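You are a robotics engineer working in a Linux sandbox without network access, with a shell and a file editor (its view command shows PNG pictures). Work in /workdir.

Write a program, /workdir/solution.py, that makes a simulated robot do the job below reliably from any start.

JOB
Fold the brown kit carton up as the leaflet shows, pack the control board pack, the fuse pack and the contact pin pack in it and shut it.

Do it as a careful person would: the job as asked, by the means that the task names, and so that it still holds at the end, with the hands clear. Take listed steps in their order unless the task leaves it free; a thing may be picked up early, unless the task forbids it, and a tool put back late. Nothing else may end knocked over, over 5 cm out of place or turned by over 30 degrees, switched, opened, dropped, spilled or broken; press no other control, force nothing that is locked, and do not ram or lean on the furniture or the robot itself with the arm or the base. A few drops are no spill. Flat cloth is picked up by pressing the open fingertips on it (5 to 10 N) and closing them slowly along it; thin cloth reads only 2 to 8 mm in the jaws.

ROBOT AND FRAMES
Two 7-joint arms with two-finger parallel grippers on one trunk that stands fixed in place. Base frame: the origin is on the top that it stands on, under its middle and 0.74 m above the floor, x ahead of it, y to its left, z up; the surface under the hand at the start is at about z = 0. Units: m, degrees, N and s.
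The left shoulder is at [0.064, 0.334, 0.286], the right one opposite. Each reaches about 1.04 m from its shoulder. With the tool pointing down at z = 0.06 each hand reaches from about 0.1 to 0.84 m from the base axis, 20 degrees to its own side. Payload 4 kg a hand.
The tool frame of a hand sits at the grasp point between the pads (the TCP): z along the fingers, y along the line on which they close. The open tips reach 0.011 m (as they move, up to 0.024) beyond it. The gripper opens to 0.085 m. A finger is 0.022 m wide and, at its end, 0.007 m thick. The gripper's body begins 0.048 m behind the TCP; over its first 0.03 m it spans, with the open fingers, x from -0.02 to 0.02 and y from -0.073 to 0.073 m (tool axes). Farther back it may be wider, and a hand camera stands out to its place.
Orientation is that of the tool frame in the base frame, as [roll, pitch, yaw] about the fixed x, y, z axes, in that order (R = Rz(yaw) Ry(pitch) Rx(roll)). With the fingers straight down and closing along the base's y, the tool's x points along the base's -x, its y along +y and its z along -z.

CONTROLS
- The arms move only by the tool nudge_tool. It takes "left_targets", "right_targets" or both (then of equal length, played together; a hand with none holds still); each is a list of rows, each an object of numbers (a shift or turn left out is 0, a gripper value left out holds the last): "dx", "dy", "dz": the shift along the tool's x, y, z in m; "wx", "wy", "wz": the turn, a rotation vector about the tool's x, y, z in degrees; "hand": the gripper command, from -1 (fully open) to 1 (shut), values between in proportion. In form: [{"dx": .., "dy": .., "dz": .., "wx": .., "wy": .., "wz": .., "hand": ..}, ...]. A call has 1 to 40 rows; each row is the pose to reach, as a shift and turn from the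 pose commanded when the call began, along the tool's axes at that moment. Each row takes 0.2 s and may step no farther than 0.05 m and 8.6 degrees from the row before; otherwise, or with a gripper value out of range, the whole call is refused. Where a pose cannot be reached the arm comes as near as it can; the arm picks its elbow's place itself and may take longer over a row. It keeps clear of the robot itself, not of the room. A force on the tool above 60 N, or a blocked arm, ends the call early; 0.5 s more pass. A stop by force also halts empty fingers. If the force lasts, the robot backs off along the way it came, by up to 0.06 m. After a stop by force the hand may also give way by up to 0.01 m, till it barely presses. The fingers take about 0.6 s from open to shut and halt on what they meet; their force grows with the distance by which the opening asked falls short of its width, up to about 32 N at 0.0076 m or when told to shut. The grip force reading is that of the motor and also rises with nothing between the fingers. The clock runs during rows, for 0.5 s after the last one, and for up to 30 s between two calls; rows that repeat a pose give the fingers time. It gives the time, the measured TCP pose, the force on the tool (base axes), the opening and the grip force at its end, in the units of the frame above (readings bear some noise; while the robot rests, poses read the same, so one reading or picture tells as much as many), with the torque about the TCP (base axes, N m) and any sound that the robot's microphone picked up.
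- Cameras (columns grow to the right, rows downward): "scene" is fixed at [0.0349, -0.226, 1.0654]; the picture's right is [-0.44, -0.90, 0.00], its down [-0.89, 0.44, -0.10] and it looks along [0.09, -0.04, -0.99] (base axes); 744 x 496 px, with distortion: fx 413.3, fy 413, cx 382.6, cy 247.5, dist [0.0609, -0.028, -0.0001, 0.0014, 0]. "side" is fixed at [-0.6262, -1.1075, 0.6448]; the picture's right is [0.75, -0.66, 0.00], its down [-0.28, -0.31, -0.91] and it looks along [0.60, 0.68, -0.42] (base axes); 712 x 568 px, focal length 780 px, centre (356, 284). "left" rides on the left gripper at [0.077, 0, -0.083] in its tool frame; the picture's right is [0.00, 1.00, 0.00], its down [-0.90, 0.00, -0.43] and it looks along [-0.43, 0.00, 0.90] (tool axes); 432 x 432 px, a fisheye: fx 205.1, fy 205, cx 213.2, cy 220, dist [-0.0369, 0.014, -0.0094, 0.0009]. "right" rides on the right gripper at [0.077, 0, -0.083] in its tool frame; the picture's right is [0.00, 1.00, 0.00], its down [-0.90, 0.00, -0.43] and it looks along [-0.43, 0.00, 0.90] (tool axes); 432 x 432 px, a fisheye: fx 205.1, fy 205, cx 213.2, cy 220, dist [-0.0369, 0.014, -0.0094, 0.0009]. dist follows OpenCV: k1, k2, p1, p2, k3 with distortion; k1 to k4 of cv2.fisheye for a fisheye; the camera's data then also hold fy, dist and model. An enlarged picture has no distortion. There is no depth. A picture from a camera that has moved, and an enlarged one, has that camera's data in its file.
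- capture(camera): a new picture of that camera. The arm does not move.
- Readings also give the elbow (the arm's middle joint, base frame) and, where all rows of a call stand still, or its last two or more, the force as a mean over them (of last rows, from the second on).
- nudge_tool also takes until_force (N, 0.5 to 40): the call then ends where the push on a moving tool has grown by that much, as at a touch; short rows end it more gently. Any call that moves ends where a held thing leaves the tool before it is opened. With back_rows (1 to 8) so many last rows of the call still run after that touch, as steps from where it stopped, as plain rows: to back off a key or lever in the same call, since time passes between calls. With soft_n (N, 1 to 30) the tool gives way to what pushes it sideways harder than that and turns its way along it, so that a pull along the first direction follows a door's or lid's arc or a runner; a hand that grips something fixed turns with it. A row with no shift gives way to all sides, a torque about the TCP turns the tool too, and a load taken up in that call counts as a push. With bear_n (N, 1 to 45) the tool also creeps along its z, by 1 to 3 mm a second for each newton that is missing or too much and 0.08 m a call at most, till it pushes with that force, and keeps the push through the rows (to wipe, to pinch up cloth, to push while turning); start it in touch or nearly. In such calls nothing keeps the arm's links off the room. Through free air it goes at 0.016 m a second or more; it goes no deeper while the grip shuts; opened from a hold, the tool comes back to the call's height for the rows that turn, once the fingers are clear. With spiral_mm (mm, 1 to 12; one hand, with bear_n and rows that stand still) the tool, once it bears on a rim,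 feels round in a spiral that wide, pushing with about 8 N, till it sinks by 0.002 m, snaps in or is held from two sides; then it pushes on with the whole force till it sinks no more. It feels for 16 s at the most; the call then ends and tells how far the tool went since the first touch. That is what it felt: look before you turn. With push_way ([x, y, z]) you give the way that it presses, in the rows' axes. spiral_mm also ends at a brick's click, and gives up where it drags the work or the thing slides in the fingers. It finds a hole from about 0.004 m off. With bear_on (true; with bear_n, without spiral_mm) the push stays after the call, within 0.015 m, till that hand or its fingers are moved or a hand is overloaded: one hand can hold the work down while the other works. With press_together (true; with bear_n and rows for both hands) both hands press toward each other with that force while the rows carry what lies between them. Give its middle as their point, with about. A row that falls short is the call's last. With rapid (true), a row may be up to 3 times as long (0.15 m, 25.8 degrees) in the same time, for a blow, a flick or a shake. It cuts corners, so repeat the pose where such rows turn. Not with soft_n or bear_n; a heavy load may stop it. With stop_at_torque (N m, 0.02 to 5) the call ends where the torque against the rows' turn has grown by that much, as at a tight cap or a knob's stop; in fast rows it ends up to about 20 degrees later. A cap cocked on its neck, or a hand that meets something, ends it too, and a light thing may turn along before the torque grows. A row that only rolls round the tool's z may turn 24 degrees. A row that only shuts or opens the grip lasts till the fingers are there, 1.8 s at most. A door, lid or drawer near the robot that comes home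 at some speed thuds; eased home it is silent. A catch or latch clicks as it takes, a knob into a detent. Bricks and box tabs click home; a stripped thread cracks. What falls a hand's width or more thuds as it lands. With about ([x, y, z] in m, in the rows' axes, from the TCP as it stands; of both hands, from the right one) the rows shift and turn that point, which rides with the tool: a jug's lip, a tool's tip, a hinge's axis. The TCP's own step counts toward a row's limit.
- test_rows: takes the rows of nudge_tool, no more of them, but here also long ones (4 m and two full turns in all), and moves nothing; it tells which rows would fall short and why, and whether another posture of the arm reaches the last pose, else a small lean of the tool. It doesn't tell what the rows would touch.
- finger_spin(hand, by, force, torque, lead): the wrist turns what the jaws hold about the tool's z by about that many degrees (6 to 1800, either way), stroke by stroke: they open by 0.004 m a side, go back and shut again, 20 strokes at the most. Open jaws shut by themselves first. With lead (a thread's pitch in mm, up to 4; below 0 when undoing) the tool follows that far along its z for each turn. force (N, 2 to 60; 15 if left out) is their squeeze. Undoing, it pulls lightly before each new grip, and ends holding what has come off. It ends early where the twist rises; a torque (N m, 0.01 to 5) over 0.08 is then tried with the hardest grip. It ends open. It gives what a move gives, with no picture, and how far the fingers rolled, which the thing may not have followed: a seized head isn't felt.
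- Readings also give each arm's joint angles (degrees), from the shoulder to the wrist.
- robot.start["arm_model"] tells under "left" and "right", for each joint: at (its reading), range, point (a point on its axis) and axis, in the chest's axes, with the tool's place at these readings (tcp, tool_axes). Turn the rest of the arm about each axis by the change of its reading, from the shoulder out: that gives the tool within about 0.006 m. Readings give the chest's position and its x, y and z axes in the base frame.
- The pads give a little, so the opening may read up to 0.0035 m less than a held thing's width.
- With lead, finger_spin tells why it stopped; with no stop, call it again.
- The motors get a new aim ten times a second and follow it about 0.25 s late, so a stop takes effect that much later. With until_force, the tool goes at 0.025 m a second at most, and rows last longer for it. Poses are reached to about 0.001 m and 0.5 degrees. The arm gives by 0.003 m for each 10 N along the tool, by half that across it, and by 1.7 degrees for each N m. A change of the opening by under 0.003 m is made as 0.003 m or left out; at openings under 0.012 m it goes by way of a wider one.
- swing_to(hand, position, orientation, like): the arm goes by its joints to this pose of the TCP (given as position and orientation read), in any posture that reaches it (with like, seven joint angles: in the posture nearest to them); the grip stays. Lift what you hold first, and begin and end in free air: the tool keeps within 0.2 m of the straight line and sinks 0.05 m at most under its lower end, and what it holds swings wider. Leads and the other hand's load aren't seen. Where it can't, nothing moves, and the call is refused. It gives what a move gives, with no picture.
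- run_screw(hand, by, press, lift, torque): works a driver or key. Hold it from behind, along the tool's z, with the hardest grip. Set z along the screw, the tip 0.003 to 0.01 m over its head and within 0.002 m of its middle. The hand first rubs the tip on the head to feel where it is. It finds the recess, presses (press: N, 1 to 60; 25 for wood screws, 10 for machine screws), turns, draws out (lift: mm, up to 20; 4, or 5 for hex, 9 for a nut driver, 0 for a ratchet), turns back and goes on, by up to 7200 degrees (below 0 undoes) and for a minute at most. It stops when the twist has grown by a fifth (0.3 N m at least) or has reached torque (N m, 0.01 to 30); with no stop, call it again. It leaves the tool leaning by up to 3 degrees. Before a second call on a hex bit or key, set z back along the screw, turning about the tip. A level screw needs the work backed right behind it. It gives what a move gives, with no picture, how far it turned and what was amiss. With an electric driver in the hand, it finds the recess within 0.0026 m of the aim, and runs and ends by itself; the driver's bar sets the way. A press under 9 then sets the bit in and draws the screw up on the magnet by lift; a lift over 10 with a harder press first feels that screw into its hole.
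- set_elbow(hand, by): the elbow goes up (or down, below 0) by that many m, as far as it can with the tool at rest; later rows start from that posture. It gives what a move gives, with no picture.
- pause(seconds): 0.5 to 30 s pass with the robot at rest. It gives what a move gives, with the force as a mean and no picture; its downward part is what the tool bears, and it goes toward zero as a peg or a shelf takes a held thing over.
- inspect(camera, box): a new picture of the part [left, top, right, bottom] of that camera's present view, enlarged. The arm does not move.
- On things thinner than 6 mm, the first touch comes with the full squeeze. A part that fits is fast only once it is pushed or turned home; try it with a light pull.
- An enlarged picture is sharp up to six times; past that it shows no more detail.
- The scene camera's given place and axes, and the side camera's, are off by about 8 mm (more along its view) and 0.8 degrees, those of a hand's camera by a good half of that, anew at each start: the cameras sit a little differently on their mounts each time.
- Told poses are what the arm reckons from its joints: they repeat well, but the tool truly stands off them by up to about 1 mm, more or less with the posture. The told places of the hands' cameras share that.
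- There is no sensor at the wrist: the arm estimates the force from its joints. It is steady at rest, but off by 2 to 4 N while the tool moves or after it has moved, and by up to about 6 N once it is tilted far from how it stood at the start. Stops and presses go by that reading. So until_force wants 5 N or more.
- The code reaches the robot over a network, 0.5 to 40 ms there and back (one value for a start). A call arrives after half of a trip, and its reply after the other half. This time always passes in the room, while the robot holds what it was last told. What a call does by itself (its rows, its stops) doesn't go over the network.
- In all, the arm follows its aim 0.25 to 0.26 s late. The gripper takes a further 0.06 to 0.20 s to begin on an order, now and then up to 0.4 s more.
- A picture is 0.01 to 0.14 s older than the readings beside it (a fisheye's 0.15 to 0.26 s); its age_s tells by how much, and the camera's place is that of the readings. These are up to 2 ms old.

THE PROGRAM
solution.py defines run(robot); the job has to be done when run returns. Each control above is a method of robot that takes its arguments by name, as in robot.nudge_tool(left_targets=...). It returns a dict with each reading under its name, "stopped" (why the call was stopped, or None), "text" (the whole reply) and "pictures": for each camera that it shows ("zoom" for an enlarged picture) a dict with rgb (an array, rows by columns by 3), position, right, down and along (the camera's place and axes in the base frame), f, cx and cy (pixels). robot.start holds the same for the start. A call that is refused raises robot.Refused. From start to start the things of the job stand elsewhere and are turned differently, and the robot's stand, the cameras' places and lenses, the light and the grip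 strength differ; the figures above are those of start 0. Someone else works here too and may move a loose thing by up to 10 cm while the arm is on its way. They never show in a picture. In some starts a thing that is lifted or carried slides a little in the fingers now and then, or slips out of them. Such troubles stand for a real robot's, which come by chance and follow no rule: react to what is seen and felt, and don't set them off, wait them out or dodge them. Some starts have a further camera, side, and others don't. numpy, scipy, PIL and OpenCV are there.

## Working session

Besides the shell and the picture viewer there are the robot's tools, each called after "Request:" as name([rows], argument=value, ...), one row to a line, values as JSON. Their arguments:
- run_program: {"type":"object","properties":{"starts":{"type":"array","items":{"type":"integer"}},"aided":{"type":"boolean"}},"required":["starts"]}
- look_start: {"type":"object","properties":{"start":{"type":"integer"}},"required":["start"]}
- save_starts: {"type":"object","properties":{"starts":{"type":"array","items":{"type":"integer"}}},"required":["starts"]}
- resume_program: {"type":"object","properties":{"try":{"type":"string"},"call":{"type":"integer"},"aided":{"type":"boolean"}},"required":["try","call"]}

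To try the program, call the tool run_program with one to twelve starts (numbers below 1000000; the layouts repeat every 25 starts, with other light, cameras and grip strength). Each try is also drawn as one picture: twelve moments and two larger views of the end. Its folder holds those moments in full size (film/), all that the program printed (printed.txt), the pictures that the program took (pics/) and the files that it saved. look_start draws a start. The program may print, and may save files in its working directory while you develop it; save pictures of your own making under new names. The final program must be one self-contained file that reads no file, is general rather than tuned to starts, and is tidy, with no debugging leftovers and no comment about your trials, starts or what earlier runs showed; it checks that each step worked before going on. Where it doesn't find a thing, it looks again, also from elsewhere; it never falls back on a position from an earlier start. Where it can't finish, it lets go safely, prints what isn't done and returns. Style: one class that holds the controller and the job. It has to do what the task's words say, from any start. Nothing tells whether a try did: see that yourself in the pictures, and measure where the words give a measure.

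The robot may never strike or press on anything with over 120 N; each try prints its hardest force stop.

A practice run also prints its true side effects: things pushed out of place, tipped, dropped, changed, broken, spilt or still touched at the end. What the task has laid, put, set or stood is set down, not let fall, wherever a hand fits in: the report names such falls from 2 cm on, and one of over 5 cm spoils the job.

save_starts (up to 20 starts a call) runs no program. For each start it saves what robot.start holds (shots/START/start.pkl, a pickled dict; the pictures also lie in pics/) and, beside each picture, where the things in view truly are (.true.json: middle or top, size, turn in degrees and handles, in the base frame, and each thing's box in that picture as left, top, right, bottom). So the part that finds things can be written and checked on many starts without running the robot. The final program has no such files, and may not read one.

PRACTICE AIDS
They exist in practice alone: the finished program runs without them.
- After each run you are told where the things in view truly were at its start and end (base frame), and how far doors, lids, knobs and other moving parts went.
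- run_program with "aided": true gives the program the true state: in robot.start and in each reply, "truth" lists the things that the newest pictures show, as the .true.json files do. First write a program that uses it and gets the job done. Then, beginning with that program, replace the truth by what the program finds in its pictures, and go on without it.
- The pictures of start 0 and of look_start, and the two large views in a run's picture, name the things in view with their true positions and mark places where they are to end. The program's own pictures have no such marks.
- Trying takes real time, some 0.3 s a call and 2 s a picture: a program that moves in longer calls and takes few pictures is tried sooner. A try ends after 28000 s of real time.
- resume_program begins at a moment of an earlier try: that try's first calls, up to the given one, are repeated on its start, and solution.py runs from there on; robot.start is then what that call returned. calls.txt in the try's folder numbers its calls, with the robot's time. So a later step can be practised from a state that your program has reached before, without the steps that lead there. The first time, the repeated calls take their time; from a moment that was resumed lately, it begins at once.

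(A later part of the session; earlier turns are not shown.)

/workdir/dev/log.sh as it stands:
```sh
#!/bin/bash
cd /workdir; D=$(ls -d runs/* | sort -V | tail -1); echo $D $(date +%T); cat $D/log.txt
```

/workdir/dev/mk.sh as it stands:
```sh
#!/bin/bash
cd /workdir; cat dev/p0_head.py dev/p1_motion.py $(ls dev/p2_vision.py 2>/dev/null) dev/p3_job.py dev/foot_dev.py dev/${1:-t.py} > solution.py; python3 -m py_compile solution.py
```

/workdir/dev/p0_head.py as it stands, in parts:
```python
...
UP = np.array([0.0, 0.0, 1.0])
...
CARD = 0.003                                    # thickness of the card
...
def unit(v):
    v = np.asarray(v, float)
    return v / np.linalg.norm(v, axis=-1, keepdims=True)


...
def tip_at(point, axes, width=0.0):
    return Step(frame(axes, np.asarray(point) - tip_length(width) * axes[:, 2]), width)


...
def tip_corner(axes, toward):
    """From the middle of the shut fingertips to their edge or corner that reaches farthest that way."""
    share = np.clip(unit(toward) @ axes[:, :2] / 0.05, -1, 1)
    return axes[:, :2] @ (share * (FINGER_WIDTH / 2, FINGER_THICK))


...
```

```bash
cd /workdir && cat dev/p1_motion.py
```

```text
class CartonPacker:
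    def __init__(self, robot):
        self.robot = robot
        self.state = robot.start
        self.sounds = []
        self.aim = {hand: self.measured(hand) for hand in HANDS}
        self.arms = {hand: self.read_arm(hand) for hand in HANDS}
        self.mounts = self.mount_balls()
        self.random = np.random.default_rng(0)
        self.pinning = None          # (hand, spot on the blank) while a hand pins the carton down
        self.carton = np.eye(4)      # from the blank's (u, v, up) to the base frame
        self.angles = {}             # crease angles in degrees; 0 where left out
        self.room = []               # points on the things that stand around
        self.packs = {}
        self.update_obstacles()

    # ------------------------------------------------------------------ readings and plain moves

    def note(self, reply):
        self.state = reply
        self.sounds += [line for line in reply["text"].splitlines() if "click" in line]
        return reply

    def measured(self, hand):
        axes = Rotation.from_euler("xyz", self.state[hand + "_orientation"], degrees=True).as_matrix()
        return Step(frame(axes, self.state[hand + "_position"]), min(WIDE, self.state[hand + "_grip_width"]))

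    def joints(self, hand):
        return np.radians(self.state[hand + "_joint angles"])

    def lag(self, hand):
        """How far the tool stands off its aim, which tells what pushes on it."""
        return self.measured(hand).pose[:3, 3] - self.aim[hand].pose[:3, 3]

    def play(self, paths, pace=0.02, **options):
        """Moves the hands through their steps, `pace` m a row at most. Tells whether all were reached."""
        rows = {}
        for hand, steps in paths.items():
            rows[hand] = [row for a, b in zip([self.aim[hand], *steps], steps) for row in steps_between(a, b, pace)]
        count = max(map(len, rows.values()))
        for first in range(0, count, 40):
            batch = {hand: [steps[min(k, len(steps) - 1)] for k in range(first, min(count, first + 40))]
                     for hand, steps in rows.items()}
            targets = {hand + "_targets": [self.row(hand, step) for step in steps] for hand, steps in batch.items()}
            reply = self.note(self.robot.nudge_tool(**targets, **options))
            short = bool(reply["stopped"]) or "out of reach" in reply["text"]
            for hand, steps in batch.items():
                self.aim[hand] = Step(self.measured(hand).pose, steps[-1].width) if short else steps[-1]
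            if short:
                return False
        return True

    def row(self, hand, step):
        change = np.linalg.inv(self.aim[hand].pose) @ step.pose
        spin = Rotation.from_matrix(change[:3, :3]).as_rotvec(degrees=True)
        values = (*change[:3, 3], *spin, np.clip(1 - 2 * step.width / WIDE, -1, 1))
        return dict(zip(("dx", "dy", "dz", "wx", "wy", "wz", "hand"), map(float, values)))

    def grip(self, hand, width):
        step = Step(self.aim[hand].pose, width)
        self.note(self.robot.nudge_tool(**{hand + "_targets": [self.row(hand, step)]}))
        self.aim[hand] = step

    def swing(self, hand, joints):
        pose = self.forward(hand, joints)[0]
        try:
            reply = self.note(self.robot.swing_to(
                hand=hand, position=pose[:3, 3].tolist(), like=np.degrees(joints).tolist(),
                orientation=Rotation.from_matrix(pose[:3, :3]).as_euler("xyz", degrees=True).tolist()))
        except self.robot.Refused:
            return False
        self.aim[hand] = Step(self.measured(hand).pose if reply["stopped"] else pose, self.aim[hand].width)
        return not reply["stopped"]

    # ------------------------------------------------------------------ kinematics

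    def read_arm(self, hand):
        model, chest = self.robot.start["arm_model"][hand], np.array(self.robot.start["chest position"])
        axes = unit(model["axis"])
        cross = np.array([np.cross(axis, -np.eye(3)) for axis in axes])
        low, high = np.radians(model["range"]).T
        return dict(at=np.radians(model["at"]), low=low, high=high, axes=axes, cross=cross, cross2=cross @ cross,
                    points=np.array(model["point"]) + chest,
                    tool=frame(np.array(model["tool_axes"]).T, np.array(model["tcp"]) + chest))

    def forward(self, hand, joints):
        """The tool's pose, and a point and the axis of each joint, for any array of postures."""
        arm = self.arms[hand]
        change = (joints - arm["at"])[..., None, None]
        turns = np.eye(3) + np.sin(change) * arm["cross"] + (1 - np.cos(change)) * arm["cross2"]
        shape = joints.shape[:-1]
        axes, shift = np.broadcast_to(np.eye(3), shape + (3, 3)), np.zeros(shape + (3,))
        points, ways = [], []
        for k in range(7):
            points.append(axes @ arm["points"][k] + shift)
            ways.append(axes @ arm["axes"][k])
            axes = axes @ turns[..., k, :, :]
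            shift = points[-1] - axes @ arm["points"][k]
        pose = np.zeros(shape + (4, 4))
        pose[..., :3, :] = axes @ arm["tool"][:3]
        pose[..., :3, 3] += shift
        pose[..., 3, 3] = 1
        return pose, np.stack(points, -2), np.stack(ways, -2)

    def inverse(self, hand, joints, goals, rounds):
        """Damped least squares from these postures to these poses: the postures, and what each still misses."""
        arm = self.arms[hand]
        for k in range(rounds + 1):
            pose, points, ways = self.forward(hand, joints)
            spin = Rotation.from_matrix(goals[:, :3, :3] @ pose[:, :3, :3].transpose(0, 2, 1)).as_rotvec()
            miss = np.concatenate([goals[:, :3, 3] - pose[:, :3, 3], 0.3 * spin], axis=1)
            if k == rounds:
                return joints, np.linalg.norm(miss, axis=1)
            effect = np.concatenate([np.cross(ways, pose[:, None, :3, 3] - points), 0.3 * ways], axis=2)
            change = (effect @ np.linalg.solve(effect.transpose(0, 2, 1) @ effect + 1e-4 * np.eye(6), miss[..., None]))[..., 0]
            change *= np.minimum(1, 0.5 / (np.abs(change).max(axis=1, keepdims=True) + 1e-9))
            joints = np.clip(joints + change, arm["low"], arm["high"])

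    def first_guesses(self, hand, poses):
        """For each pose a few elbow-up postures to start the search from."""
        arm = self.arms[hand]
        wrist = poses[:, :3, 3] - 0.31 * poses[:, :3, 2] - arm["points"][0]
        bearing = np.arctan2(wrist[:, 1], wrist[:, 0]) * arm["axes"][0, 2]
        guesses = np.radians([(swivel, 30, swivel, 110, 0, 40, roll) for swivel in (-45, -20, 0, 20, 45) for roll in (-90, 90)])
        guesses = np.repeat(guesses[None], len(poses), axis=0)
        guesses[..., 0] += bearing[:, None]
        return np.clip(guesses, arm["low"], arm["high"])

    # ------------------------------------------------------------------ clearance

    def mount_balls(self):
        """The robot's fixed parts as balls (x, y, z, radius): the camera mast and the feet of the arms."""
        mast = [(0, 0, 0.02, 0.05), (0, 0, 0.045, 0.048), (-0.17, 0, 0.8, 0.11)]
        mast += [(x, 0, 0.095, 0.027) for x in (-0.07, -0.04, 0, 0.025, 0.047)]
        mast += [(-0.26 * (z - 0.1), 0, z, 0.024) for z in np.arange(0.12, 0.75, 0.035)]
        feet = [(*self.arms[hand]["points"][0, :2], z, 0.052) for hand in HANDS for z in np.arange(0.02, 0.31, 0.04)]
        return np.array(mast + feet)

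    def carton_points(self, angles=None, pose=None):
        angles, pose = self.angles if angles is None else angles, self.carton if pose is None else pose
        return np.concatenate([apply(pose @ panel_pose(name, angles), fill(panel.outline, 0.014))
                               for name, panel in PANELS.items()])

    def update_obstacles(self):
        far_away = np.array([[9.0, 9.0, 9.0]])
        self.fixed = cKDTree(np.concatenate([far_away, *self.room, *(self.pack_points(name) for name in self.packs)]))
        self.card = cKDTree(self.carton_points())

    def balls(self, hand, joints, width):
        """Middles of the balls that enclose the arm, for any array of postures."""
        pose, points, _ = self.forward(hand, joints)
        width = np.broadcast_to(width, joints.shape[:-1])[..., None]
        local = np.broadcast_to(HAND_BALLS[:, :3], joints.shape[:-1] + (len(HAND_BALLS), 3)).copy()
        local[..., 1] += width * HAND_BALLS[:, 4]
        local[..., FINGER_BALLS, 2] += tip_length(width) - 0.024
        on_hand = local @ np.swapaxes(pose[..., :3, :3], -1, -2) + pose[..., None, :3, 3]
        on_arm = np.stack([(1 - k) * points[..., a, :] + k * points[..., b, :] for a, b, k in ARM_BALLS], -2)
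        return np.concatenate([on_hand, on_arm], -2)

    def balls_now(self, hand):
        return self.balls(hand, self.joints(hand), self.aim[hand].width)

    def clearance(self, balls, working):
        """Least gap to the room and the robot's fixed parts. Working fingers may touch card and table."""
        flat = balls.reshape(-1, 3)
        shape = balls.shape[:-1]
        card = np.minimum(self.card.query(flat, distance_upper_bound=0.12)[0].reshape(shape), balls[..., 2]) - RADII
        if working:
            card += 0.012
            card[..., FINGER_BALLS] = 1
        fixed = self.fixed.query(flat, distance_upper_bound=0.12)[0].reshape(shape) - RADII
        square = (flat ** 2).sum(1)[:, None] + (self.mounts[:, :3] ** 2).sum(1) - 2 * flat @ self.mounts[:, :3].T
        mounts = (np.sqrt(np.abs(square)) - self.mounts[:, 3]).min(1).reshape(shape) - RADII
        mounts[..., len(HAND_BALLS)] = 1
        return np.minimum(np.minimum(card, fixed), mounts).min(-1)

    @staticmethod
    def gap(balls, others):
        """Least gap between arms; `others` is one posture's balls."""
        square = (balls ** 2).sum(-1)[..., None] + (others ** 2).sum(-1) - 2 * balls @ others.T
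        return (np.sqrt(np.abs(square)) - RADII[:, None] - RADII).min((-1, -2))

    # ------------------------------------------------------------------ planning

    def plans(self, moves, working=True, samples=12):
        """Those of the moves that an arm can follow, with a posture for each, the best first."""
        found = []
        for hand in HANDS:
            own = [move for move in moves if move.hand == hand]
            if not own:
                continue
            arm, count = self.arms[hand], min(samples, max(len(move.steps) for move in own))
            picks = [[move.steps[int(round(k))] for k in np.linspace(0, len(move.steps) - 1, count)] for move in own]
            poses = np.array([[step.pose for step in steps] for steps in picks])
            widths = np.array([[step.width for step in steps] for steps in picks])
            guesses = self.first_guesses(hand, poses[:, 0])
            which = np.repeat(np.arange(len(own)), guesses.shape[1])
            track = guesses.reshape(-1, 1, 7)
            for k in range(count):
                joints, miss = self.inverse(hand, track[:, -1], poses[which, k], 5 if k else 18)
                room = np.minimum(joints - arm["low"], arm["high"] - joints).min(1)
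                good = (miss < 0.002) & (room > np.radians(3))
                track, which = np.concatenate([track, joints[:, None]], axis=1)[good], which[good]
                if not len(which):
                    break
            if not len(which):
                continue
            track = track[:, 1:]
            balls = self.balls(hand, track, widths[which])
            free = self.clearance(balls, working).min(1)
            room = np.degrees(np.minimum(track - arm["low"], arm["high"] - track).min((1, 2)))
            cost = (np.array([own[k].cost for k in which]) + 2 * np.clip(1 - room / 15, 0, 1) ** 2
                    + 3 * np.clip(1 - free / 0.03, 0, 1) ** 2 + 0.15 * np.abs(np.diff(track, axis=1)).max(2).sum(1)
                    + 0.1 * np.abs(track[:, 0] - self.joints(hand)).max(1)
                    + 0.3 * np.abs(track[:, :, 2]).max(1) ** 2 + 0.2 * np.abs(track[:, :, 4]).max(1) ** 2)
            found += [Plan(own[which[k]], track[k], balls[k], cost[k]) for k in np.flatnonzero(free > 0.003)]
        return sorted(found, key=lambda plan: plan.cost)

    def crowding(self, plans, others):
        """For each plan what it costs to pass that close to the other arm's balls; infinite if too close."""
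        balls = np.array([plan.balls for plan in plans])
        gap = np.min([self.gap(balls, one).min(1) for one in others], axis=0)
        return np.where(gap > 0.012, 3 * np.clip(1 - gap / 0.05, 0, 1) ** 2, np.inf)

    def best_beside(self, plans, hand, others):
        """The best of this hand's plans while the other arm takes these postures: (cost, plan)."""
        plans = [plan for plan in plans if plan.move.hand == hand][:400]
        if not plans:
            return np.inf, None
        costs = self.crowding(plans, others) + [plan.cost for plan in plans]
        return costs.min(), plans[int(costs.argmin())]

    def best_pair(self, firsts, seconds):
        """The best two plans that the two arms can carry out side by side: (cost, first, second)."""
        best = (np.inf, None, None)
        for hand in HANDS:
            seen = {}
            for first in (plan for plan in firsts if plan.move.hand == hand):
                seen[id(first.move)] = seen.get(id(first.move), 0) + 1
                if seen[id(first.move)] > 2:
                    continue
                if not seconds or first.cost + seconds[0].cost >= best[0] or len(seen) > 40:
                    break
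                cost, second = self.best_beside(seconds, OTHER[hand], first.balls[[0, -1]])
                if cost + first.cost < best[0]:
                    best = (cost + first.cost, first, second)
        return best

    def route(self, hand, goal, width):
        """Postures to swing through to the goal, clear of everything; None if there are none."""
        arm, start, others = self.arms[hand], self.joints(hand), self.balls_now(OTHER[hand])

        def free(joints):
            balls = self.balls(hand, joints, width)
            return np.minimum(self.clearance(balls, False), self.gap(balls, others) - 0.01)

        along = np.linspace(0, 1, 17)[:, None]
        at_start, at_goal = free(np.array([start, goal])) - 0.004

        def clear(a, b):
            joints = a[..., None, :] + along * (b - a)[..., None, :]
            need = np.minimum(0.025, np.minimum(at_start + 0.04 * np.abs(joints - start).max(-1),
                                                at_goal + 0.04 * np.abs(joints - goal).max(-1)))
            return (free(joints) > need).all(-1)

        if clear(start, goal):
            return [goal]
        for spread in (0.15, 0.3, 0.5, 0.7):
            share = self.random.uniform(0, 1, (150, 1))
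            vias = start + share * (goal - start) + spread * (self.random.normal(size=(150, 7)) - (0, 0.8, 0, 0.3, 0, 0, 0))
            vias = np.clip(vias, arm["low"] + 0.1, arm["high"] - 0.1)
            vias = vias[free(vias) > 0.03]
            if not len(vias):
                continue
            early, late = vias[clear(start, vias)], vias[clear(vias, goal)]
            pairs = sorted(product(early, late), key=lambda pair: np.linalg.norm(
                np.diff([start, *pair, goal], axis=0), axis=1).sum() + 0.3 * (pair[0] != pair[1]).any())
            for a, b in pairs[:40]:
                if (a == b).all():
                    return [a, goal]
                if clear(a, b):
                    return [a, b, goal]
        return None

    def travel(self, hand, goal, width=None):
        """Brings the arm to a posture through free air. Tells whether it got there."""
        width = self.aim[hand].width if width is None else width
        for _ in range(4):
            if np.abs(goal - self.joints(hand)).max() < 0.02:
                break
            route = self.route(hand, goal, max(width, self.aim[hand].width) if width else 0.0)
            if route is None:
                return False
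            if not width and self.aim[hand].width:
                self.grip(hand, 0.0)
            if all(self.swing_in_parts(hand, joints) for joints in route):
                break
        else:
            return False
        if abs(width - self.aim[hand].width) > 1e-4:
            self.grip(hand, width)
        return True

    def swing_in_parts(self, hand, goal, depth=2):
        if self.swing(hand, goal):
            return True
        return (depth > 0 and not self.state["stopped"]
                and self.swing_in_parts(hand, (self.joints(hand) + goal) / 2, depth - 1)
                and self.swing_in_parts(hand, goal, depth - 1))

    def park(self, hand):
        """Takes the arm up and out to its own side."""
        for bearing in (-15, -45, 10):
            if self.travel(hand, np.r_[np.radians([bearing, 5, 0, 85, 0, 90]), self.joints(hand)[6]]):
                return True
        return False

    def take_up(self, *plans):
        """Brings each plan's arm to its first posture, moving an arm that is in the way aside."""
        def arrive(plan):
            return self.travel(plan.move.hand, plan.joints[0], plan.move.steps[0].width)

        if all(arrive(plan) for plan in plans) or all(arrive(plan) for plan in plans[::-1]):
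            return
        for plan in plans:
            other = OTHER[plan.move.hand]
            if (not self.pinning or self.pinning[0] != other) and self.park(other):
                if arrive(plan) and all(arrive(rest) for rest in plans):
                    return
        raise Stuck("an arm finds no free way to its work")
```

```bash
cd /workdir && cat dev/p3_job.py dev/foot_dev.py dev/t.py
```

```text
    # ------------------------------------------------------------------ the carton's frame

    def at(self, u, v, height=CARD / 2):
        return apply(self.carton, (u, v, height - CARD / 2))

    @property
    def across(self):
        return self.carton[:3, 0]

    @property
    def lengthwise(self):
        return self.carton[:3, 1]

    def crease(self, name, offset=0.0, angles=None):
        """A point of a panel's crease, the way outward and the way up from it when unfolded."""
        panel = PANELS[name]
        pose = self.carton @ panel_pose(panel.parent, self.angles if angles is None else angles)
        return apply(pose, panel.crease + offset * np.abs(np.cross(panel.way, UP))), pose[:3, :3] @ panel.way, pose[:3, 2]

    def closings(self):
        return self.across, -self.across, self.lengthwise, -self.lengthwise

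    # ------------------------------------------------------------------ pinning the carton down

    def pin_moves(self, spots):
        moves = []
        for (u, v, cost), hand, closing in product(spots, HANDS, self.closings()):
            for lean in [np.zeros(3)] + [size * turn(UP, way) @ self.across for size in (16, 30) for way in range(0, 360, 45)]:
                axes = tool_axes(closing, lean)
                down = tip_at(self.at(u, v, CARD) - tip_corner(axes, -UP), axes)
                moves.append(Move(hand, [moved(down, 0.085 * UP), down], cost + (np.linalg.norm(lean) / 45) ** 2, (u, v)))
        return moves

    def pin(self, plan, depth=0.012):
        hand, down = plan.move.hand, plan.move.steps[-1]
        self.play({hand: [moved(down, 0.012 * UP)]}, 0.025)
        self.pinning = (hand, plan.move.tag)
        if not self.play({hand: [moved(down, -depth * UP)]}, 0.006) or not depth - 0.004 < self.lag(hand)[2] < depth + 0.004:
            self.unpin()
            raise Stuck("the fingertip did not come down on the flat card")

    def unpin(self):
        if self.pinning:
            hand, self.pinning = self.pinning[0], None
            self.rise(hand)

    def rise(self, hand, height=0.09):
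        now = self.aim[hand]
        self.play({hand: [moved(now, max(0.01, height - tip_of(now)[2]) * UP)]}, 0.025)

    def stage(self, moves, spots):
        """Pins the carton at one of the spots and brings the other hand to the start of the best move."""
        plans = self.plans(moves)
        if self.pinning and any(self.pinning[1] == spot[:2] for spot in spots):
            cost, plan = self.best_beside(plans, OTHER[self.pinning[0]], [self.balls_now(self.pinning[0])])
            if cost < min(plan.cost for plan in plans) + 1.0 and self.travel(plan.move.hand, plan.joints[0], plan.move.steps[0].width):
                return plan.move
        cost, plan, pin = self.best_pair(plans, self.plans(self.pin_moves(spots)))
        if plan is None:
            raise Stuck("the two hands cannot both reach the carton")
        self.unpin()
        self.take_up(pin, plan)
        self.pin(pin)
        return plan.move

    # ------------------------------------------------------------------ folding a panel that lies flat

    def lift_steps(self, name, offset, length, axes, angle=55):
        """The fingertip bears on the panel's cut edge and carries it up by friction, then backs off."""
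        crease, out, _ = self.crease(name, offset)
        corner = tip_corner(axes, -out - UP)
        corner += UP * (tip_corner(axes, -UP)[2] - corner[2])

        def nose(radius, degrees, below):
            return tip_at(crease + turn(np.cross(out, UP), degrees) @ (radius * out - below * UP) - corner, axes)

        down = nose(length + 0.008, 0, 0.002)
        approach = [moved(down, 0.09 * UP), moved(down, 0.012 * UP)]
        carry = [down, nose(length - 0.006, 0, 0.002)]
        carry += [nose(length - min(0.009, 0.006 + 0.0005 * a), a, 0.002) for a in np.arange(0, angle + 1, 3.5)]
        return approach, carry, [moved(carry[-1], 0.028 * out), moved(down, 0.006 * UP + 0.002 * out)]

    def push_step(self, crease, out, up, length, degrees, axes, width=0.0):
        """Where the fingers hold a panel at this angle, from its underside and close to its edge."""
        fold = turn(np.cross(out, up), degrees)
        along, normal = fold @ out, fold @ up
        edge = crease + length * along - CARD / 2 * normal
        if normal @ axes[:, 2] < 0:
            down = unit(axes[:, 2] - np.cross(out, up) * (axes[:, 2] @ np.cross(out, up)))
            return tip_at(edge + 0.008 * down - tip_corner(axes, -out - UP), axes, width)
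        return tip_at(edge - 0.008 * along - tip_corner(axes, normal), axes, width)

    def fold_moves(self, name, offsets, length, angle):
        moves = []
        for offset, hand, closing, slant in product(offsets, HANDS, self.closings(), (0, -12, 12, -24, 24)):
            crease, out, up = self.crease(name, offset)
            axes = tool_axes(closing, slant * np.cross(out, up))
            parts = list(self.lift_steps(name, offset, length, axes))
            parts.append([self.push_step(crease, out, up, length, a, axes) for a in np.linspace(22, angle, int(angle / 7))])
            back = [self.push_step(crease, out, up, length, a, axes) for a in np.linspace(angle, settled(angle) - 8, 6)]
            parts.append(back + [moved(back[-1], 0.06 * UP)])
            moves.append(Move(hand, sum(parts, []), 5 * abs(offset) + (slant / 24) ** 2, parts))
        return moves

    def fold_flat(self, name, offsets, length, angle, spots):
        move = self.stage(self.fold_moves(name, offsets, length, angle), spots)
        for steps, pace in zip(move.tag, (0.025, 0.005, 0.012, 0.008, 0.02)):
            self.play({move.hand: steps}, pace)
        self.angles[name] = settled(angle)
        self.update_obstacles()

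    # ------------------------------------------------------------------ the ears

    def ear_moves(self, name, angle):
        moves = []
        crease, out, up = self.crease(name)
        for hand, closing, lean in product(HANDS, self.closings(), [np.zeros(3)] + [14 * way for way in self.closings()]):
            axes, arc = tool_axes(closing, lean), []
            for degrees in np.linspace(-14, angle, 18):
                fold = turn(np.cross(out, up), degrees)
                point, push = crease + 0.04 * fold @ out, fold @ up
                push = unit(push - UP * push[2])
                arc.append(tip_at(point - 0.008 * UP - 0.004 * push - tip_corner(axes, push) * (1, 1, 0), axes))
            back = arc[-3:5:-2]
            parts = [[moved(arc[0], 0.08 * UP), arc[0]], arc, back + [moved(back[-1], 0.07 * UP)]]
            moves.append(Move(hand, sum(parts, []), (np.linalg.norm(lean) / 24) ** 2, parts))
        return moves

    def fold_ear(self, name, angle, spots):
        move = self.stage(self.ear_moves(name, angle), spots)
        for steps, pace in zip(move.tag, (0.025, 0.015, 0.025)):
            self.play({move.hand: steps}, pace)
        self.angles[name] = settled(angle)
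        self.update_obstacles()

    def pack_points(self, name):
        return self.packs[name]


import time as _t
from PIL import Image
np.set_printoptions(precision=4,suppress=True,linewidth=200)
_LOG=open('log.txt','w')
def print(*a):
    _LOG.write(' '.join(map(str,a))+'\n');_LOG.flush()
class Spy:
    def __init__(s,r): s.r=r;s.start=r.start;s.Refused=r.Refused;s.truth={};s.n=0;s.take(r.start);s.verbose=False
    def take(s,r):
        s.fresh={t['name'].replace('brown kit carton ',''):t for t in r.get('truth') or []}; s.truth.update(s.fresh)
    def __getattr__(s,k):
        def f(**a):
            try: r=getattr(s.r,k)(**a)
            except s.Refused as e:
                print('  REFUSED',k,a.get('hand'),str(e)[:160]); raise
            s.n+=1; s.take(r)
            ex=[l for l in r['text'].split('\n') if not l.startswith(('time','left_','right_','chest','left joints','right joints')) and 'of its own' not in l]
            if ex: print('  #%d'%s.n,k,[e[:200] for e in ex])
            return r
        return f
class Dev(CartonPacker):
    loud=False
    def __init__(s,robot):
        super().__init__(Spy(robot))
    def local(s,p): return np.round(apply(np.linalg.inv(s.carton),p)*1000+(0,0,1.5),1)
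    def play(s,paths,pace=0.02,**o):
        ok=super().play(paths,pace,**o)
        if s.loud or not ok:
            for h in paths: print('  #%d t%.0f'%(s.robot.n,s.state['time']),h[0],'tip',s.local(tip_of(s.measured(h))),'lag',np.round(s.carton[:3,:3].T@s.lag(h)*1000,1),'F',np.round(s.carton[:3,:3].T@s.state[h+'_force'],0),'w',s.state[h+'_grip_width'],'' if ok else ('SHORT',s.state[h+'_joint angles']))
        return ok
    def names(s):
        far='right' if s.side>0 else 'left'; near='left' if s.side>0 else 'right'
        m={'front':'front wall','rim':'wall top','inner':'inner wall','back':'back wall','lid':'lid','flap':'lid flap'}
        for e,t in(('far',far),('near',near)):
            m.update({e+' side':t+' side',e+' front ear':t+' front ear',e+' back ear':t+' back ear',e+' wing':t+' lid wing'})
        return m
    def peek(s,*cams,say=True):
        seen={}
        for c in cams or ('scene',):
            s.robot.capture(camera=c); seen.update(s.robot.fresh)
        s.true_pose(seen)
        got={k:seen[n]['now'] for k,n in s.names().items() if n in seen}
        if say: print('#%d t%.0f'%(s.robot.n,s.state['time']),'TRUE',s.carton[:2,3],round(s.yaw,1),{k:v for k,v in got.items() if abs(v)>0.6})
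        return got
    def true_pose(s,seen):
        T=seen.get('brown kit carton') or s.robot.truth['brown kit carton']; a=np.radians(T['yaw']); s.side=1 if np.cos(a)>0 else -1
        c=np.array(T['centre'][:2]); 
        src=[(0,0)];dst=[c]
        for n,p in(('front wall',(0,-.0767)),('back wall',(0,.0767)),('right side',(.0916,0)),('left side',(-.0916,0))):
            if n in seen: src.append(p);dst.append(seen[n]['pivot'][:2])
        def res(x):
            R=np.array([[np.cos(x[2]),-np.sin(x[2])],[np.sin(x[2]),np.cos(x[2])]])
            return np.r_[(np.array(src)@R.T+x[:2]-dst).ravel(),0.1*(x[2]-a)]
        x=least_squares(res,[*c,a]).x; a=x[2]; s.yaw=np.degrees(a)
        s.carton=frame(np.column_stack([s.side*np.array([np.cos(a),np.sin(a),0]),(-np.sin(a),np.cos(a),0),UP]),(*x[:2],CARD/2))
        s.update_obstacles()
    def zoom(s,cam,p,half=0.16):
        c=s.robot.start['pictures'].get(cam) if hasattr(s,'pics0')==False else s.pics0[cam]
        if c is None or cam in HANDS: c=s.robot.capture(camera=cam)['pictures'][cam]
        q=(np.array(p)-c['position'])@np.array([c['right'],c['down'],c['along']]).T
        u,v,w=c['cx']+c['f']*q[0]/q[2],c['cy']+c['f']*q[1]/q[2],c['f']*half/q[2]; H,W=c['rgb'].shape[:2]
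        s.robot.inspect(camera=cam,box=[int(max(0,u-w)),int(max(0,v-.75*w)),int(min(W-1,u+w)),int(min(H-1,v+.75*w))])
    def stage(s,moves,spots):
        t=_t.time(); m=super().stage(moves,spots)
        z=lambda st:np.round(s.carton[:3,:3].T@st.pose[:3,2],2).tolist()+np.round(s.carton[:3,:3].T@st.pose[:3,1],0).tolist()
        print('#%d stage'%s.robot.n,m.hand,z(m.steps[0]),np.round(np.degrees(s.joints(m.hand))),'pin',s.pinning,z(s.aim[s.pinning[0]]),'F',s.state[s.pinning[0]+'_force'],'%.0fs'%(_t.time()-t))
        return m
    def true_room(s):
        s.room=[];s.packs={}
        for n,t in s.robot.truth.items():
            if 'size' not in t or 'carton' in n or n=='inside': continue
            a=np.radians(t['yaw']);T=frame(turn(UP,t['yaw']),(*t['centre'][:2],0));x,y,z=t['size'];x/=2;y/=2
            if n=='leaflet': s.room.append(apply(T,fill(np.array([(-x,-y,0),(x,-y,0),(x,-y+.135,z),(-x,-y+.135,z)]),0.015)))
            else: s.room.append(apply(T,fill(np.array([(-x,-y,z),(x,-y,z),(x,y,z),(-x,y,z)]),0.015)))
        s.update_obstacles()
def run(robot):
    d=Dev(robot)
    try: trial(d)
    except Stuck as e: print('STUCK',e)
    except Exception:
        import traceback; print(traceback.format_exc())
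def trial(d):
    d.peek(); d.true_room(); d.loud=True
    spots=[(u,v,0) for u in(-0.04,0,0.04) for v in(-0.04,0,0.04)]
    d.fold_flat('far side',(0,-0.04,0.04),0.048,141,[s for s in spots if s[0]<=0]); d.peek()
    d.fold_flat('near side',(0,-0.04,0.04),0.048,141,[s for s in spots if s[0]>=0]); d.peek()
    d.loud=False
    for n in('far front ear','far back ear','near back ear','near front ear'):
        d.fold_ear(n,140,[s for s in spots if s[0]*(1 if 'far' in n else -1)<=0]); d.peek()
    d.unpin(); d.zoom('side',d.at(0,0),0.22)
```

Request:
run_program(starts=[5], aided=true)

```text
start 5: the program ran to its end; ended at 140 s after 64 calls; force stops 0; side effects: none; picture: runs/013_start5/film.png
truly, at the start (base frame, m): brown kit carton middle [0.224, -0.134, 0.002], turned -3.0 degrees; control board pack middle [0.197, 0.263, 0.01], turned 39.0 degrees; brown kit carton inside top [0.224, -0.132, 0.003], turned -3.0 degrees; fuse pack middle [0.318, 0.268, 0.009], turned -61.0 degrees; contact pin pack middle [0.278, -0.442, 0.009], turned 5.0 degrees; brown kit carton right lid wing middle [0.34, 0.059, 0.002], turned to 0.0 degrees (shut 90.0, open 0.0); brown kit carton right back ear middle [0.344, -0.04, 0.002], turned to 0.0 degrees (shut 90.0, open 0.0); brown kit carton right front ear middle [0.333, -0.243, 0.002], turned to -0.0 degrees (shut 90.0, open 0.0); brown kit carton right side middle [0.339, -0.14, 0.002], turned to 0.0 degrees (shut 90.0, open 0.0); brown kit carton lid middle [0.234, 0.062, 0.002], turned to 0.0 degrees (shut 90.0, open 0.0); brown kit carton back wall middle [0.229, -0.034, 0.002], turned to -0.0 degrees (shut 90.0, open 0.0); brown kit carton lid flap middle [0.239, 0.153, 0.002], turned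 to 0.0 degrees (shut 90.0, open 0.0); brown kit carton inner wall middle [0.215, -0.289, 0.002], turned to 0.0 degrees (shut 90.0, open 0.0); brown kit carton wall top middle [0.217, -0.262, 0.002], turned to -0.0 degrees (shut 90.0, open 0.0); brown kit carton front wall middle [0.218, -0.235, 0.002], turned to -0.0 degrees (shut 90.0, open 0.0); brown kit carton left lid wing middle [0.129, 0.071, 0.002], turned to 0.0 degrees (shut 90.0, open 0.0)
truly, at the end (base frame, m): brown kit carton middle [0.224, -0.135, 0.002], turned -4.0 degrees; control board pack middle [0.197, 0.263, 0.01], turned 39.0 degrees; brown kit carton inside top [0.225, -0.133, 0.003], turned -4.0 degrees; fuse pack middle [0.318, 0.268, 0.009], turned -61.0 degrees; contact pin pack middle [0.278, -0.442, 0.009], turned 5.0 degrees; brown kit carton left front ear middle [0.103, -0.23, 0.007], turned to -0.8 degrees (shut 90.0, open 0.0); brown kit carton right side middle [0.339, -0.143, 0.007], turned to 13.4 degrees (shut 90.0, open 0.0); brown kit carton front wall middle [0.218, -0.236, 0.002], turned to 0.0 degrees (shut 90.0, open 0.0); brown kit carton wall top middle [0.216, -0.263, 0.002], turned to -0.0 degrees (shut 90.0, open 0.0); brown kit carton inner wall middle [0.214, -0.29, 0.002], turned to -0.0 degrees (shut 90.0, open 0.0); brown kit carton back wall middle [0.231, -0.035, 0.002], turned to 0.1 degrees (shut 90.0, open 0.0); brown kit carton left side middle [0.11, -0.128, 0.007], turned to 13.4 degrees (shut 90.0, open 0.0); brown kit carton right back ear middle [0.346, -0.043, 0.007], turned to -0.0 degrees (shut 90.0, open 0.0); brown kit carton right front ear middle [0.333, -0.245, 0.007], turned to -0.8 degrees (shut 90.0, open 0.0); brown kit carton left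 back ear middle [0.116, -0.028, 0.007], turned to 0.1 degrees (shut 90.0, open 0.0); brown kit carton lid middle [0.237, 0.061, 0.002], turned to -0.1 degrees (shut 90.0, open 0.0)
truly, parts that move: brown kit carton right lid wing turns from 90 (shut) to 0 (open) degrees: 0 at the start, 0 to 0 on the way, 0 at the end; brown kit carton right back ear turns from 90 (shut) to 0 (open) degrees: 0 at the start, 0 to 0.1 on the way, -0 at the end; brown kit carton right front ear turns from 90 (shut) to 0 (open) degrees: -0 at the start, -0.8 to -0 on the way, -0.8 at the end; brown kit carton right side turns from 90 (shut) to 0 (open) degrees: 0 at the start, 0 to 44.5 on the way, 13.4 at the end; brown kit carton lid turns from 90 (shut) to 0 (open) degrees: 0 at the start, -0.1 to 0 on the way, -0.1 at the end; brown kit carton back wall turns from 90 (shut) to 0 (open) degrees: -0 at the start, -0 to 0.2 on the way, 0.1 at the end; brown kit carton lid flap turns from 90 (shut) to 0 (open) degrees: 0 at the start, 0 to 0 on the way, 0 at the end; brown kit carton inner wall turns from 90 (shut) to 0 (open) degrees: 0 at the start, 0 to 0 on the way, -0 at the end
```

```bash
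cd /workdir && dev/log.sh; ls runs/$(ls runs | sort -V | tail -1) runs/$(ls runs | sort -V | tail -1)/pics
```

```text
runs/013_start5 08:22:01
  #1 capture ['taken']
#1 t0 TRUE [ 0.2236 -0.1342] -3.1 {}
  #6 t18 l tip [-39.7  40.4  14.5] lag [ 0.3  0.2 -0.5] F [ 0. -0.  0.] w 0.0 
  #7 t19 l tip [-39.5  40.1   2.8] lag [ 0.4  0.  11.8] F [-1.  7. 27.] w 0.0 
#7 stage right [0.0, 0.0, -1.0, 1.0, -0.0, 0.0] [ 26.  25.  -6. 117.   4.  39.  53.] pin ('left', (-0.04, 0.04)) [0.0, -0.0, -1.0, -1.0, -0.0, 0.0] F [-0.6, 6.6, 26.7] 19s
  #8 t21 r tip [154.3   0.3  11.6] lag [-0.1  0.3  0.1] F [1. 1. 1.] w 0.0 
  #9 t26 r tip [129.9  -0.7  33.5] lag [ 5.8 -0.7  2.3] F [ 8. -3.  2.] w 0.0 
  #10 t28 r tip [156.7  -0.    5.4] lag [ 0.2  0.  -0.1] F [-1.  1.  0.] w 0.0 
  #11 t32 r tip [68.3  0.4 28.3] lag [-0.   0.4  0.5] F [1. 1. 0.] w 0.0 
  #12 t35 r tip [120.2   0.3  96.3] lag [-0.3  0.3  0.1] F [-0.  0. -1.] w 0.0 
  #13 capture ['taken']
#13 t35 TRUE [ 0.2226 -0.1348] -3.2 {'far side': 17.8}
  #14 t38 l tip [-39.2  40.5  90.5] lag [-0.2 -0.1  0.5] F [0. 0. 1.] w 0.0 
  #17 t42 r tip [ 33.  -50.9  18.5] lag [-0.4 -0.3  0. ] F [0. 2. 1.] w 0.0 
  #18 t44 r tip [ 33.1 -51.    4.5] lag [-0.3 -0.5 10. ] F [-1.  0. 29.] w 0.0 
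#18 stage left [0.0, 0.0, -1.0, -1.0, -0.0, 0.0] [ 88.  33.  -1. 101.   1.  46.   4.] pin ('right', (0.04, -0.04)) [-0.19, -0.19, -0.96, 1.0, -0.0, -0.0] F [-1.1, 0.2, 29.4] 14s
  #19 t46 l tip [-153.8    0.9   11.1] lag [ 0.6  0.9 -0.4] F [ 0. -1.  0.] w 0.0 
  #20 t50 l tip [-130.7    1.6   31.6] lag [-6.6  1.4  0.4] F [-11.   2.   4.] w 0.0 
  #21 t52 l tip [-156.7    0.5    4.9] lag [-0.3  0.4 -0.6] F [0. 0. 1.] w 0.0 
  #22 t57 l tip [-68.7  -0.1  27.7] lag [-0.3 -0.1 -0.1] F [-1.  0.  1.] w 0.0 
  #23 t59 l tip [-120.6    0.5   96.3] lag [-0.1  0.5  0.1] F [ 1. -0.  1.] w 0.0 
  #24 capture ['taken']
#24 t59 TRUE [ 0.224  -0.1342] -3.8 {'far side': 17.8, 'near side': 16.1}
#29 stage right [-0.24, -0.0, -0.97, -0.0, -1.0, 0.0] [  8.  25.  -5. 117.  -2.  51. -15.] pin ('left', (-0.04, 0.04)) [0.0, -0.0, -1.0, -1.0, -0.0, 0.0] F [-2.4, 7.3, 27.6] 15s
  #33 capture ['taken']
#33 t78 TRUE [ 0.2242 -0.1348] -3.8 {'far side': 13.3, 'far front ear': -0.8, 'near side': 16.1}
#38 stage right [0.0, 0.0, -1.0, 0.0, -1.0, 0.0] [ 45.  28.   1. 109.  -1.  43. -47.] pin ('left', (-0.04, -0.04)) [0.19, -0.19, -0.96, -1.0, -0.0, -0.0] F [-2.1, 7.6, 22.1] 13s
  #42 capture ['taken']
#42 t96 TRUE [ 0.2242 -0.1352] -3.8 {'far side': 13.4, 'far front ear': -0.8, 'near side': 16.1}
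#48 stage left [-0.24, -0.0, -0.97, -0.0, 1.0, -0.0] [ 57.  28. -18. 115.  -7.  44. 116.] pin ('right', (0.04, 0)) [-0.28, -0.0, -0.96, -0.0, -1.0, -0.0] F [-1.1, -2.5, 32.0] 15s
  #52 capture ['taken']
#52 t119 TRUE [ 0.2242 -0.1352] -3.8 {'far side': 13.4, 'far front ear': -0.8, 'near side': 16.1}
#58 stage left [-0.0, -0.24, -0.97, -0.0, 1.0, -0.0] [82. 36. -4. 96.  1. 34. 97.] pin ('right', (0.04, 0)) [-0.28, -0.0, -0.96, -0.0, -1.0, -0.0] F [-2.6, -1.1, 32.7] 14s
  #62 capture ['taken']
#62 t139 TRUE [ 0.2242 -0.1352] -3.8 {'far side': 13.4, 'far front ear': -0.8, 'near side': 13.4, 'near front ear': -0.9}
runs/013_start5:
calls.txt
film
film.png
log.txt
pics
printed.txt
solution.py

runs/013_start5/pics:
000_left.json
000_left.png
000_right.json
000_right.png
000_scene.json
000_scene.png
000_side.json
000_side.png
001_scene.json
001_scene.png
017_scene.json
017_scene.png
031_scene.json
031_scene.png
042_scene.json
042_scene.png
053_scene.json
053_scene.png
066_scene.json
066_scene.png
078_scene.json
078_scene.png
080_zoom.json
080_zoom.png
```

```bash
cd /workdir && python3 - <<'E'
import re
p='dev/p3_job.py';s=open(p).read()
s=s.replace('''        edge = crease + length * along - CARD / 2 * normal
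        if normal @ axes[:, 2] < 0:
            down = unit(axes[:, 2] - np.cross(out, up) * (axes[:, 2] @ np.cross(out, up)))
            return tip_at(edge + 0.008 * down - tip_corner(axes, -out - UP), axes, width)
''','''        edge = crease + length * along - CARD / 2 * normal
        if normal @ axes[:, 2] < 0:
            down = unit(axes[:, 2] - np.cross(out, up) * (axes[:, 2] @ np.cross(out, up)))
            edge -= np.interp(degrees, (35, 65), (0.006, 0)) * along
            return tip_at(edge + 0.008 * down - tip_corner(axes, -out - UP), axes, width)
''')
s=s.replace('''for a in np.linspace(22, angle, int(angle / 7))])''','''for a in np.linspace(16, angle, int(angle / 7))])''')
open(p,'w').write(s)
E
dev/mk.sh
```

```text
(no output)
```

Request:
run_program(starts=[5], aided=true)

```text
start 5: the program ran to its end; ended at 159 s after 124 calls; force stops 0; side effects: none; picture: runs/014_start5/film.png
truly, at the start (base frame, m): brown kit carton middle [0.224, -0.134, 0.002], turned -3.0 degrees; control board pack middle [0.197, 0.263, 0.01], turned 39.0 degrees; brown kit carton inside top [0.224, -0.132, 0.003], turned -3.0 degrees; fuse pack middle [0.318, 0.268, 0.009], turned -61.0 degrees; contact pin pack middle [0.278, -0.442, 0.009], turned 5.0 degrees; brown kit carton right lid wing middle [0.34, 0.059, 0.002], turned to 0.0 degrees (shut 90.0, open 0.0); brown kit carton right back ear middle [0.344, -0.04, 0.002], turned to 0.0 degrees (shut 90.0, open 0.0); brown kit carton right front ear middle [0.333, -0.243, 0.002], turned to -0.0 degrees (shut 90.0, open 0.0); brown kit carton right side middle [0.339, -0.14, 0.002], turned to 0.0 degrees (shut 90.0, open 0.0); brown kit carton lid middle [0.234, 0.062,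 0.002], turned to 0.0 degrees (shut 90.0, open 0.0); brown kit carton back wall middle [0.229, -0.034, 0.002], turned to -0.0 degrees (shut 90.0, open 0.0); brown kit carton lid flap middle [0.239, 0.153, 0.002], turned to 0.0 degrees (shut 90.0, open 0.0); brown kit carton inner wall middle [0.215, -0.289, 0.002], turned to 0.0 degrees (shut 90.0, open 0.0); brown kit carton wall top middle [0.217, -0.262, 0.002], turned to -0.0 degrees (shut 90.0, open 0.0); brown kit carton front wall middle [0.218, -0.235, 0.002], turned to -0.0 degrees (shut 90.0, open 0.0); brown kit carton left lid wing middle [0.129, 0.071, 0.002], turned to 0.0 degrees (shut 90.0, open 0.0)
truly, at the end (base frame, m): brown kit carton middle [0.216, -0.135, 0.002], turned 3.0 degrees; control board pack middle [0.197, 0.263, 0.01], turned 39.0 degrees; brown kit carton inside top [0.216, -0.134, 0.003], turned 3.0 degrees; fuse pack middle [0.318, 0.268, 0.009], turned -61.0 degrees; contact pin pack middle [0.278, -0.442, 0.009], turned 5.0 degrees; brown kit carton left front ear middle [0.119, -0.243, 0.023], turned to -0.5 degrees (shut 90.0, open 0.0); brown kit carton left side middle [0.114, -0.141, 0.023], turned to 64.3 degrees (shut 90.0, open 0.0); brown kit carton front wall middle [0.221, -0.236, 0.002], turned to 0.2 degrees (shut 90.0, open 0.0); brown kit carton wall top middle [0.223, -0.263, 0.002], turned to -0.0 degrees (shut 90.0, open 0.0); brown kit carton inner wall middle [0.224, -0.29, 0.002], turned to -0.0 degrees (shut 90.0, open 0.0); brown kit carton left back ear middle [0.132, -0.057, 0.034], turned to 69.3 degrees (shut 90.0, open 0.0); brown kit carton right front ear middle [0.309, -0.214, 0.038], turned to 68.7 degrees (shut 90.0, open 0.0); brown kit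 carton back wall middle [0.21, -0.035, 0.002], turned to 0.1 degrees (shut 90.0, open 0.0); brown kit carton right side middle [0.324, -0.129, 0.019], turned to 44.9 degrees (shut 90.0, open 0.0); brown kit carton left lid wing middle [0.099, 0.058, 0.002], turned to 0.0 degrees (shut 90.0, open 0.0); brown kit carton right back ear middle [0.319, -0.029, 0.018], turned to -1.5 degrees (shut 90.0, open 0.0)
truly, parts that move: brown kit carton right lid wing turns from 90 (shut) to 0 (open) degrees: 0 at the start, 0 to 0 on the way, 0 at the end; brown kit carton right back ear turns from 90 (shut) to 0 (open) degrees: 0 at the start, -1.5 to 0.1 on the way, -1.5 at the end; brown kit carton right front ear turns from 90 (shut) to 0 (open) degrees: -0 at the start, -1.4 to 138 on the way, 68.7 at the end; brown kit carton right side turns from 90 (shut) to 0 (open) degrees: 0 at the start, 0 to 135.3 on the way, 44.9 at the end; brown kit carton lid turns from 90 (shut) to 0 (open) degrees: 0 at the start, -0.1 to 0 on the way, -0.1 at the end; brown kit carton back wall turns from 90 (shut) to 0 (open) degrees: -0 at the start, -0 to 0.2 on the way, 0.1 at the end; brown kit carton lid flap turns from 90 (shut) to 0 (open) degrees: 0 at the start, 0 to 0 on the way, 0 at the end; brown kit carton inner wall turns from 90 (shut) to 0 (open) degrees: 0 at the start, 0 to 0 on the way, -0 at the end
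```

```bash
cd /workdir && dev/log.sh
```

```text
runs/014_start5 08:28:02
  #1 capture ['taken']
#1 t0 TRUE [ 0.2236 -0.1342] -3.1 {}
  #6 t18 l tip [-39.9  39.7  14.1] lag [ 0.1 -0.4 -0.9] F [ 1.  1. -0.] w 0.0 
  #7 t20 l tip [-39.8  40.2   2.8] lag [ 0.3  0.1 11.8] F [-2.  7. 27.] w 0.0 
#7 stage right [0.0, 0.0, -1.0, 1.0, -0.0, 0.0] [ 26.  25.  -5. 117.   3.  39.  54.] pin ('left', (-0.04, 0.04)) [0.0, -0.0, -1.0, -1.0, -0.0, 0.0] F [-2.0, 6.7, 26.9] 27s
  #8 t21 r tip [154.8   0.1  11.6] lag [0.4 0.1 0.1] F [0. 1. 0.] w 0.0 
  #9 t26 r tip [130.2  -0.5  33.7] lag [ 6.1 -0.5  2.5] F [ 9. -3.  3.] w 0.0 
  #10 t28 r tip [156.8  -0.4   5.6] lag [ 0.3 -0.4  0.1] F [-1.  1.  0.] w 0.0 
  #11 t33 r tip [69.6  0.3 29.6] lag [1.2 0.3 1.8] F [ 5. -1.  3.] w 0.0 
  #12 t35 r tip [120.5   0.3  96.8] lag [0.1 0.2 0.7] F [-0. -1. -1.] w 0.0 
  #13 capture ['taken']
#13 t35 TRUE [ 0.2232 -0.1348] -3.1 {'far side': 68.5, 'far front ear': -1.2, 'far back ear': -1.3}
  #14 t40 l tip [-39.9  40.5  90.1] lag [-0.3 -0.1  0.1] F [ 0. -1.  0.] w 0.0 
  #17 t44 r tip [ 33.  -50.9  17.7] lag [-0.3 -0.1 -0.9] F [-1.  2. -1.] w 0.0 
  #18 t46 r tip [ 33.  -51.    4.8] lag [-0.3 -0.3 10.2] F [-1. -0. 30.] w 0.0 
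#18 stage left [0.0, 0.0, -1.0, -1.0, 0.0, 0.0] [ 88.  33.  -1. 101.   1.  46.   4.] pin ('right', (0.04, -0.04)) [-0.19, -0.19, -0.96, 1.0, -0.0, -0.0] F [-1.3, -0.3, 29.9] 18s
  #19 t47 l tip [-154.6    0.2   10.9] lag [-0.   0.2 -0.6] F [0. 0. 0.] w 0.0 
  #20 t52 l tip [-130.8    1.5   31.4] lag [-6.7  1.3  0.2] F [-10.   3.   4.] w 0.0 
  #21 t54 l tip [-156.4   -0.     5.1] lag [ 0.1 -0.  -0.4] F [ 1. -0.  1.] w 0.0 
  #22 t59 l tip [-69.2  -0.2  29.4] lag [-0.8 -0.1  1.6] F [-2. -1.  3.] w 0.0 
  #23 t61 l tip [-120.6   -0.1   97. ] lag [-0.2 -0.   0.9] F [ 0. -0.  0.] w 0.0 
  #24 capture ['taken']
#24 t61 TRUE [ 0.225  -0.1338] -3.8 {'far side': 68.5, 'far front ear': -1.2, 'far back ear': -1.2, 'near side': 68.0}
#29 stage right [-0.24, 0.0, -0.97, -0.0, -1.0, -0.0] [  8.  25.  -5. 117.  -2.  51. -15.] pin ('left', (-0.04, 0.04)) [0.0, -0.0, -1.0, -1.0, -0.0, -0.0] F [-2.4, 6.6, 26.9] 17s
  #33 capture ['taken']
#33 t80 TRUE [ 0.225  -0.1342] -3.8 {'far side': 64.9, 'far front ear': 69.1, 'far back ear': -1.2, 'near side': 68.0}
#38 stage right [0.0, 0.0, -1.0, -0.0, -1.0, 0.0] [ 46.  28.   1. 109.  -1.  43. -47.] pin ('left', (-0.04, -0.04)) [0.19, -0.19, -0.96, -1.0, -0.0, -0.0] F [-2.3, 5.4, 21.3] 13s
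  #42 capture ['taken']
#42 t98 TRUE [ 0.2144 -0.1382] 3.2 {'far side': 44.8, 'far front ear': 68.7, 'far back ear': -1.5, 'near side': 67.7}
#48 stage left [-0.24, -0.0, -0.97, 0.0, 1.0, -0.0] [ 64.  27. -13. 115. -12.  42. 111.] pin ('right', (0.04, 0)) [-0.28, -0.0, -0.96, -0.0, -1.0, -0.0] F [-1.7, -1.3, 30.8] 18s
  #52 capture ['taken']
#52 t121 TRUE [ 0.2156 -0.1352] 3.2 {'far side': 44.9, 'far front ear': 68.7, 'far back ear': -1.5, 'near side': 64.3, 'near back ear': 69.3}
  REFUSED swing_to left it found no way there; nothing moved
  REFUSED swing_to left it found no way there; nothing moved
  REFUSED swing_to left it found no way there; nothing moved
  REFUSED swing_to left it found no way there; nothing moved
  REFUSED swing_to left it found no way there; nothing moved
  REFUSED swing_to left it found no way there; nothing moved
  REFUSED swing_to left it found no way there; nothing moved
  REFUSED swing_to left it found no way there; nothing moved
  REFUSED swing_to left it found no way there; nothing moved
  REFUSED swing_to left it found no way there; nothing moved
  REFUSED swing_to left it found no way there; nothing moved
  REFUSED swing_to left it found no way there; nothing moved
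  REFUSED swing_to left it found no way there; nothing moved
  REFUSED swing_to left it found no way there; nothing moved
  REFUSED swing_to left it found no way there; nothing moved
  REFUSED swing_to left it found no way there; nothing moved
  REFUSED swing_to left it found no way there; nothing moved
  REFUSED swing_to left it found no way there; nothing moved
  REFUSED swing_to left it found no way there; nothing moved
  REFUSED swing_to left it found no way there; nothing moved
  REFUSED swing_to left it found no way there; nothing moved
  REFUSED swing_to left it found no way there; nothing moved
  REFUSED swing_to left it found no way there; nothing moved
  REFUSED swing_to left it found no way there; nothing moved
  REFUSED swing_to left it found no way there; nothing moved
  REFUSED swing_to left it found no way there; nothing moved
  REFUSED swing_to left it found no way there; nothing moved
  REFUSED swing_to left it found no way there; nothing moved
  REFUSED swing_to left it found no way there; nothing moved
  REFUSED swing_to left it found no way there; nothing moved
  REFUSED swing_to left it found no way there; nothing moved
  REFUSED swing_to left it found no way there; nothing moved
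  REFUSED swing_to left it found no way there; nothing moved
  REFUSED swing_to left it found no way there; nothing moved
  REFUSED swing_to left it found no way there; nothing moved
  REFUSED swing_to left it found no way there; nothing moved
  REFUSED swing_to left it found no way there; nothing moved
  REFUSED swing_to left it found no way there; nothing moved
  REFUSED swing_to left it found no way there; nothing moved
  REFUSED swing_to left it found no way there; nothing moved
  REFUSED swing_to left it found no way there; nothing moved
  REFUSED swing_to left it found no way there; nothing moved
  REFUSED swing_to left it found no way there; nothing moved
  REFUSED swing_to left it found no way there; nothing moved
  REFUSED swing_to left it found no way there; nothing moved
  REFUSED swing_to left it found no way there; nothing moved
  REFUSED swing_to left it found no way there; nothing moved
  REFUSED swing_to left it found no way there; nothing moved
STUCK an arm finds no free way to its work
```

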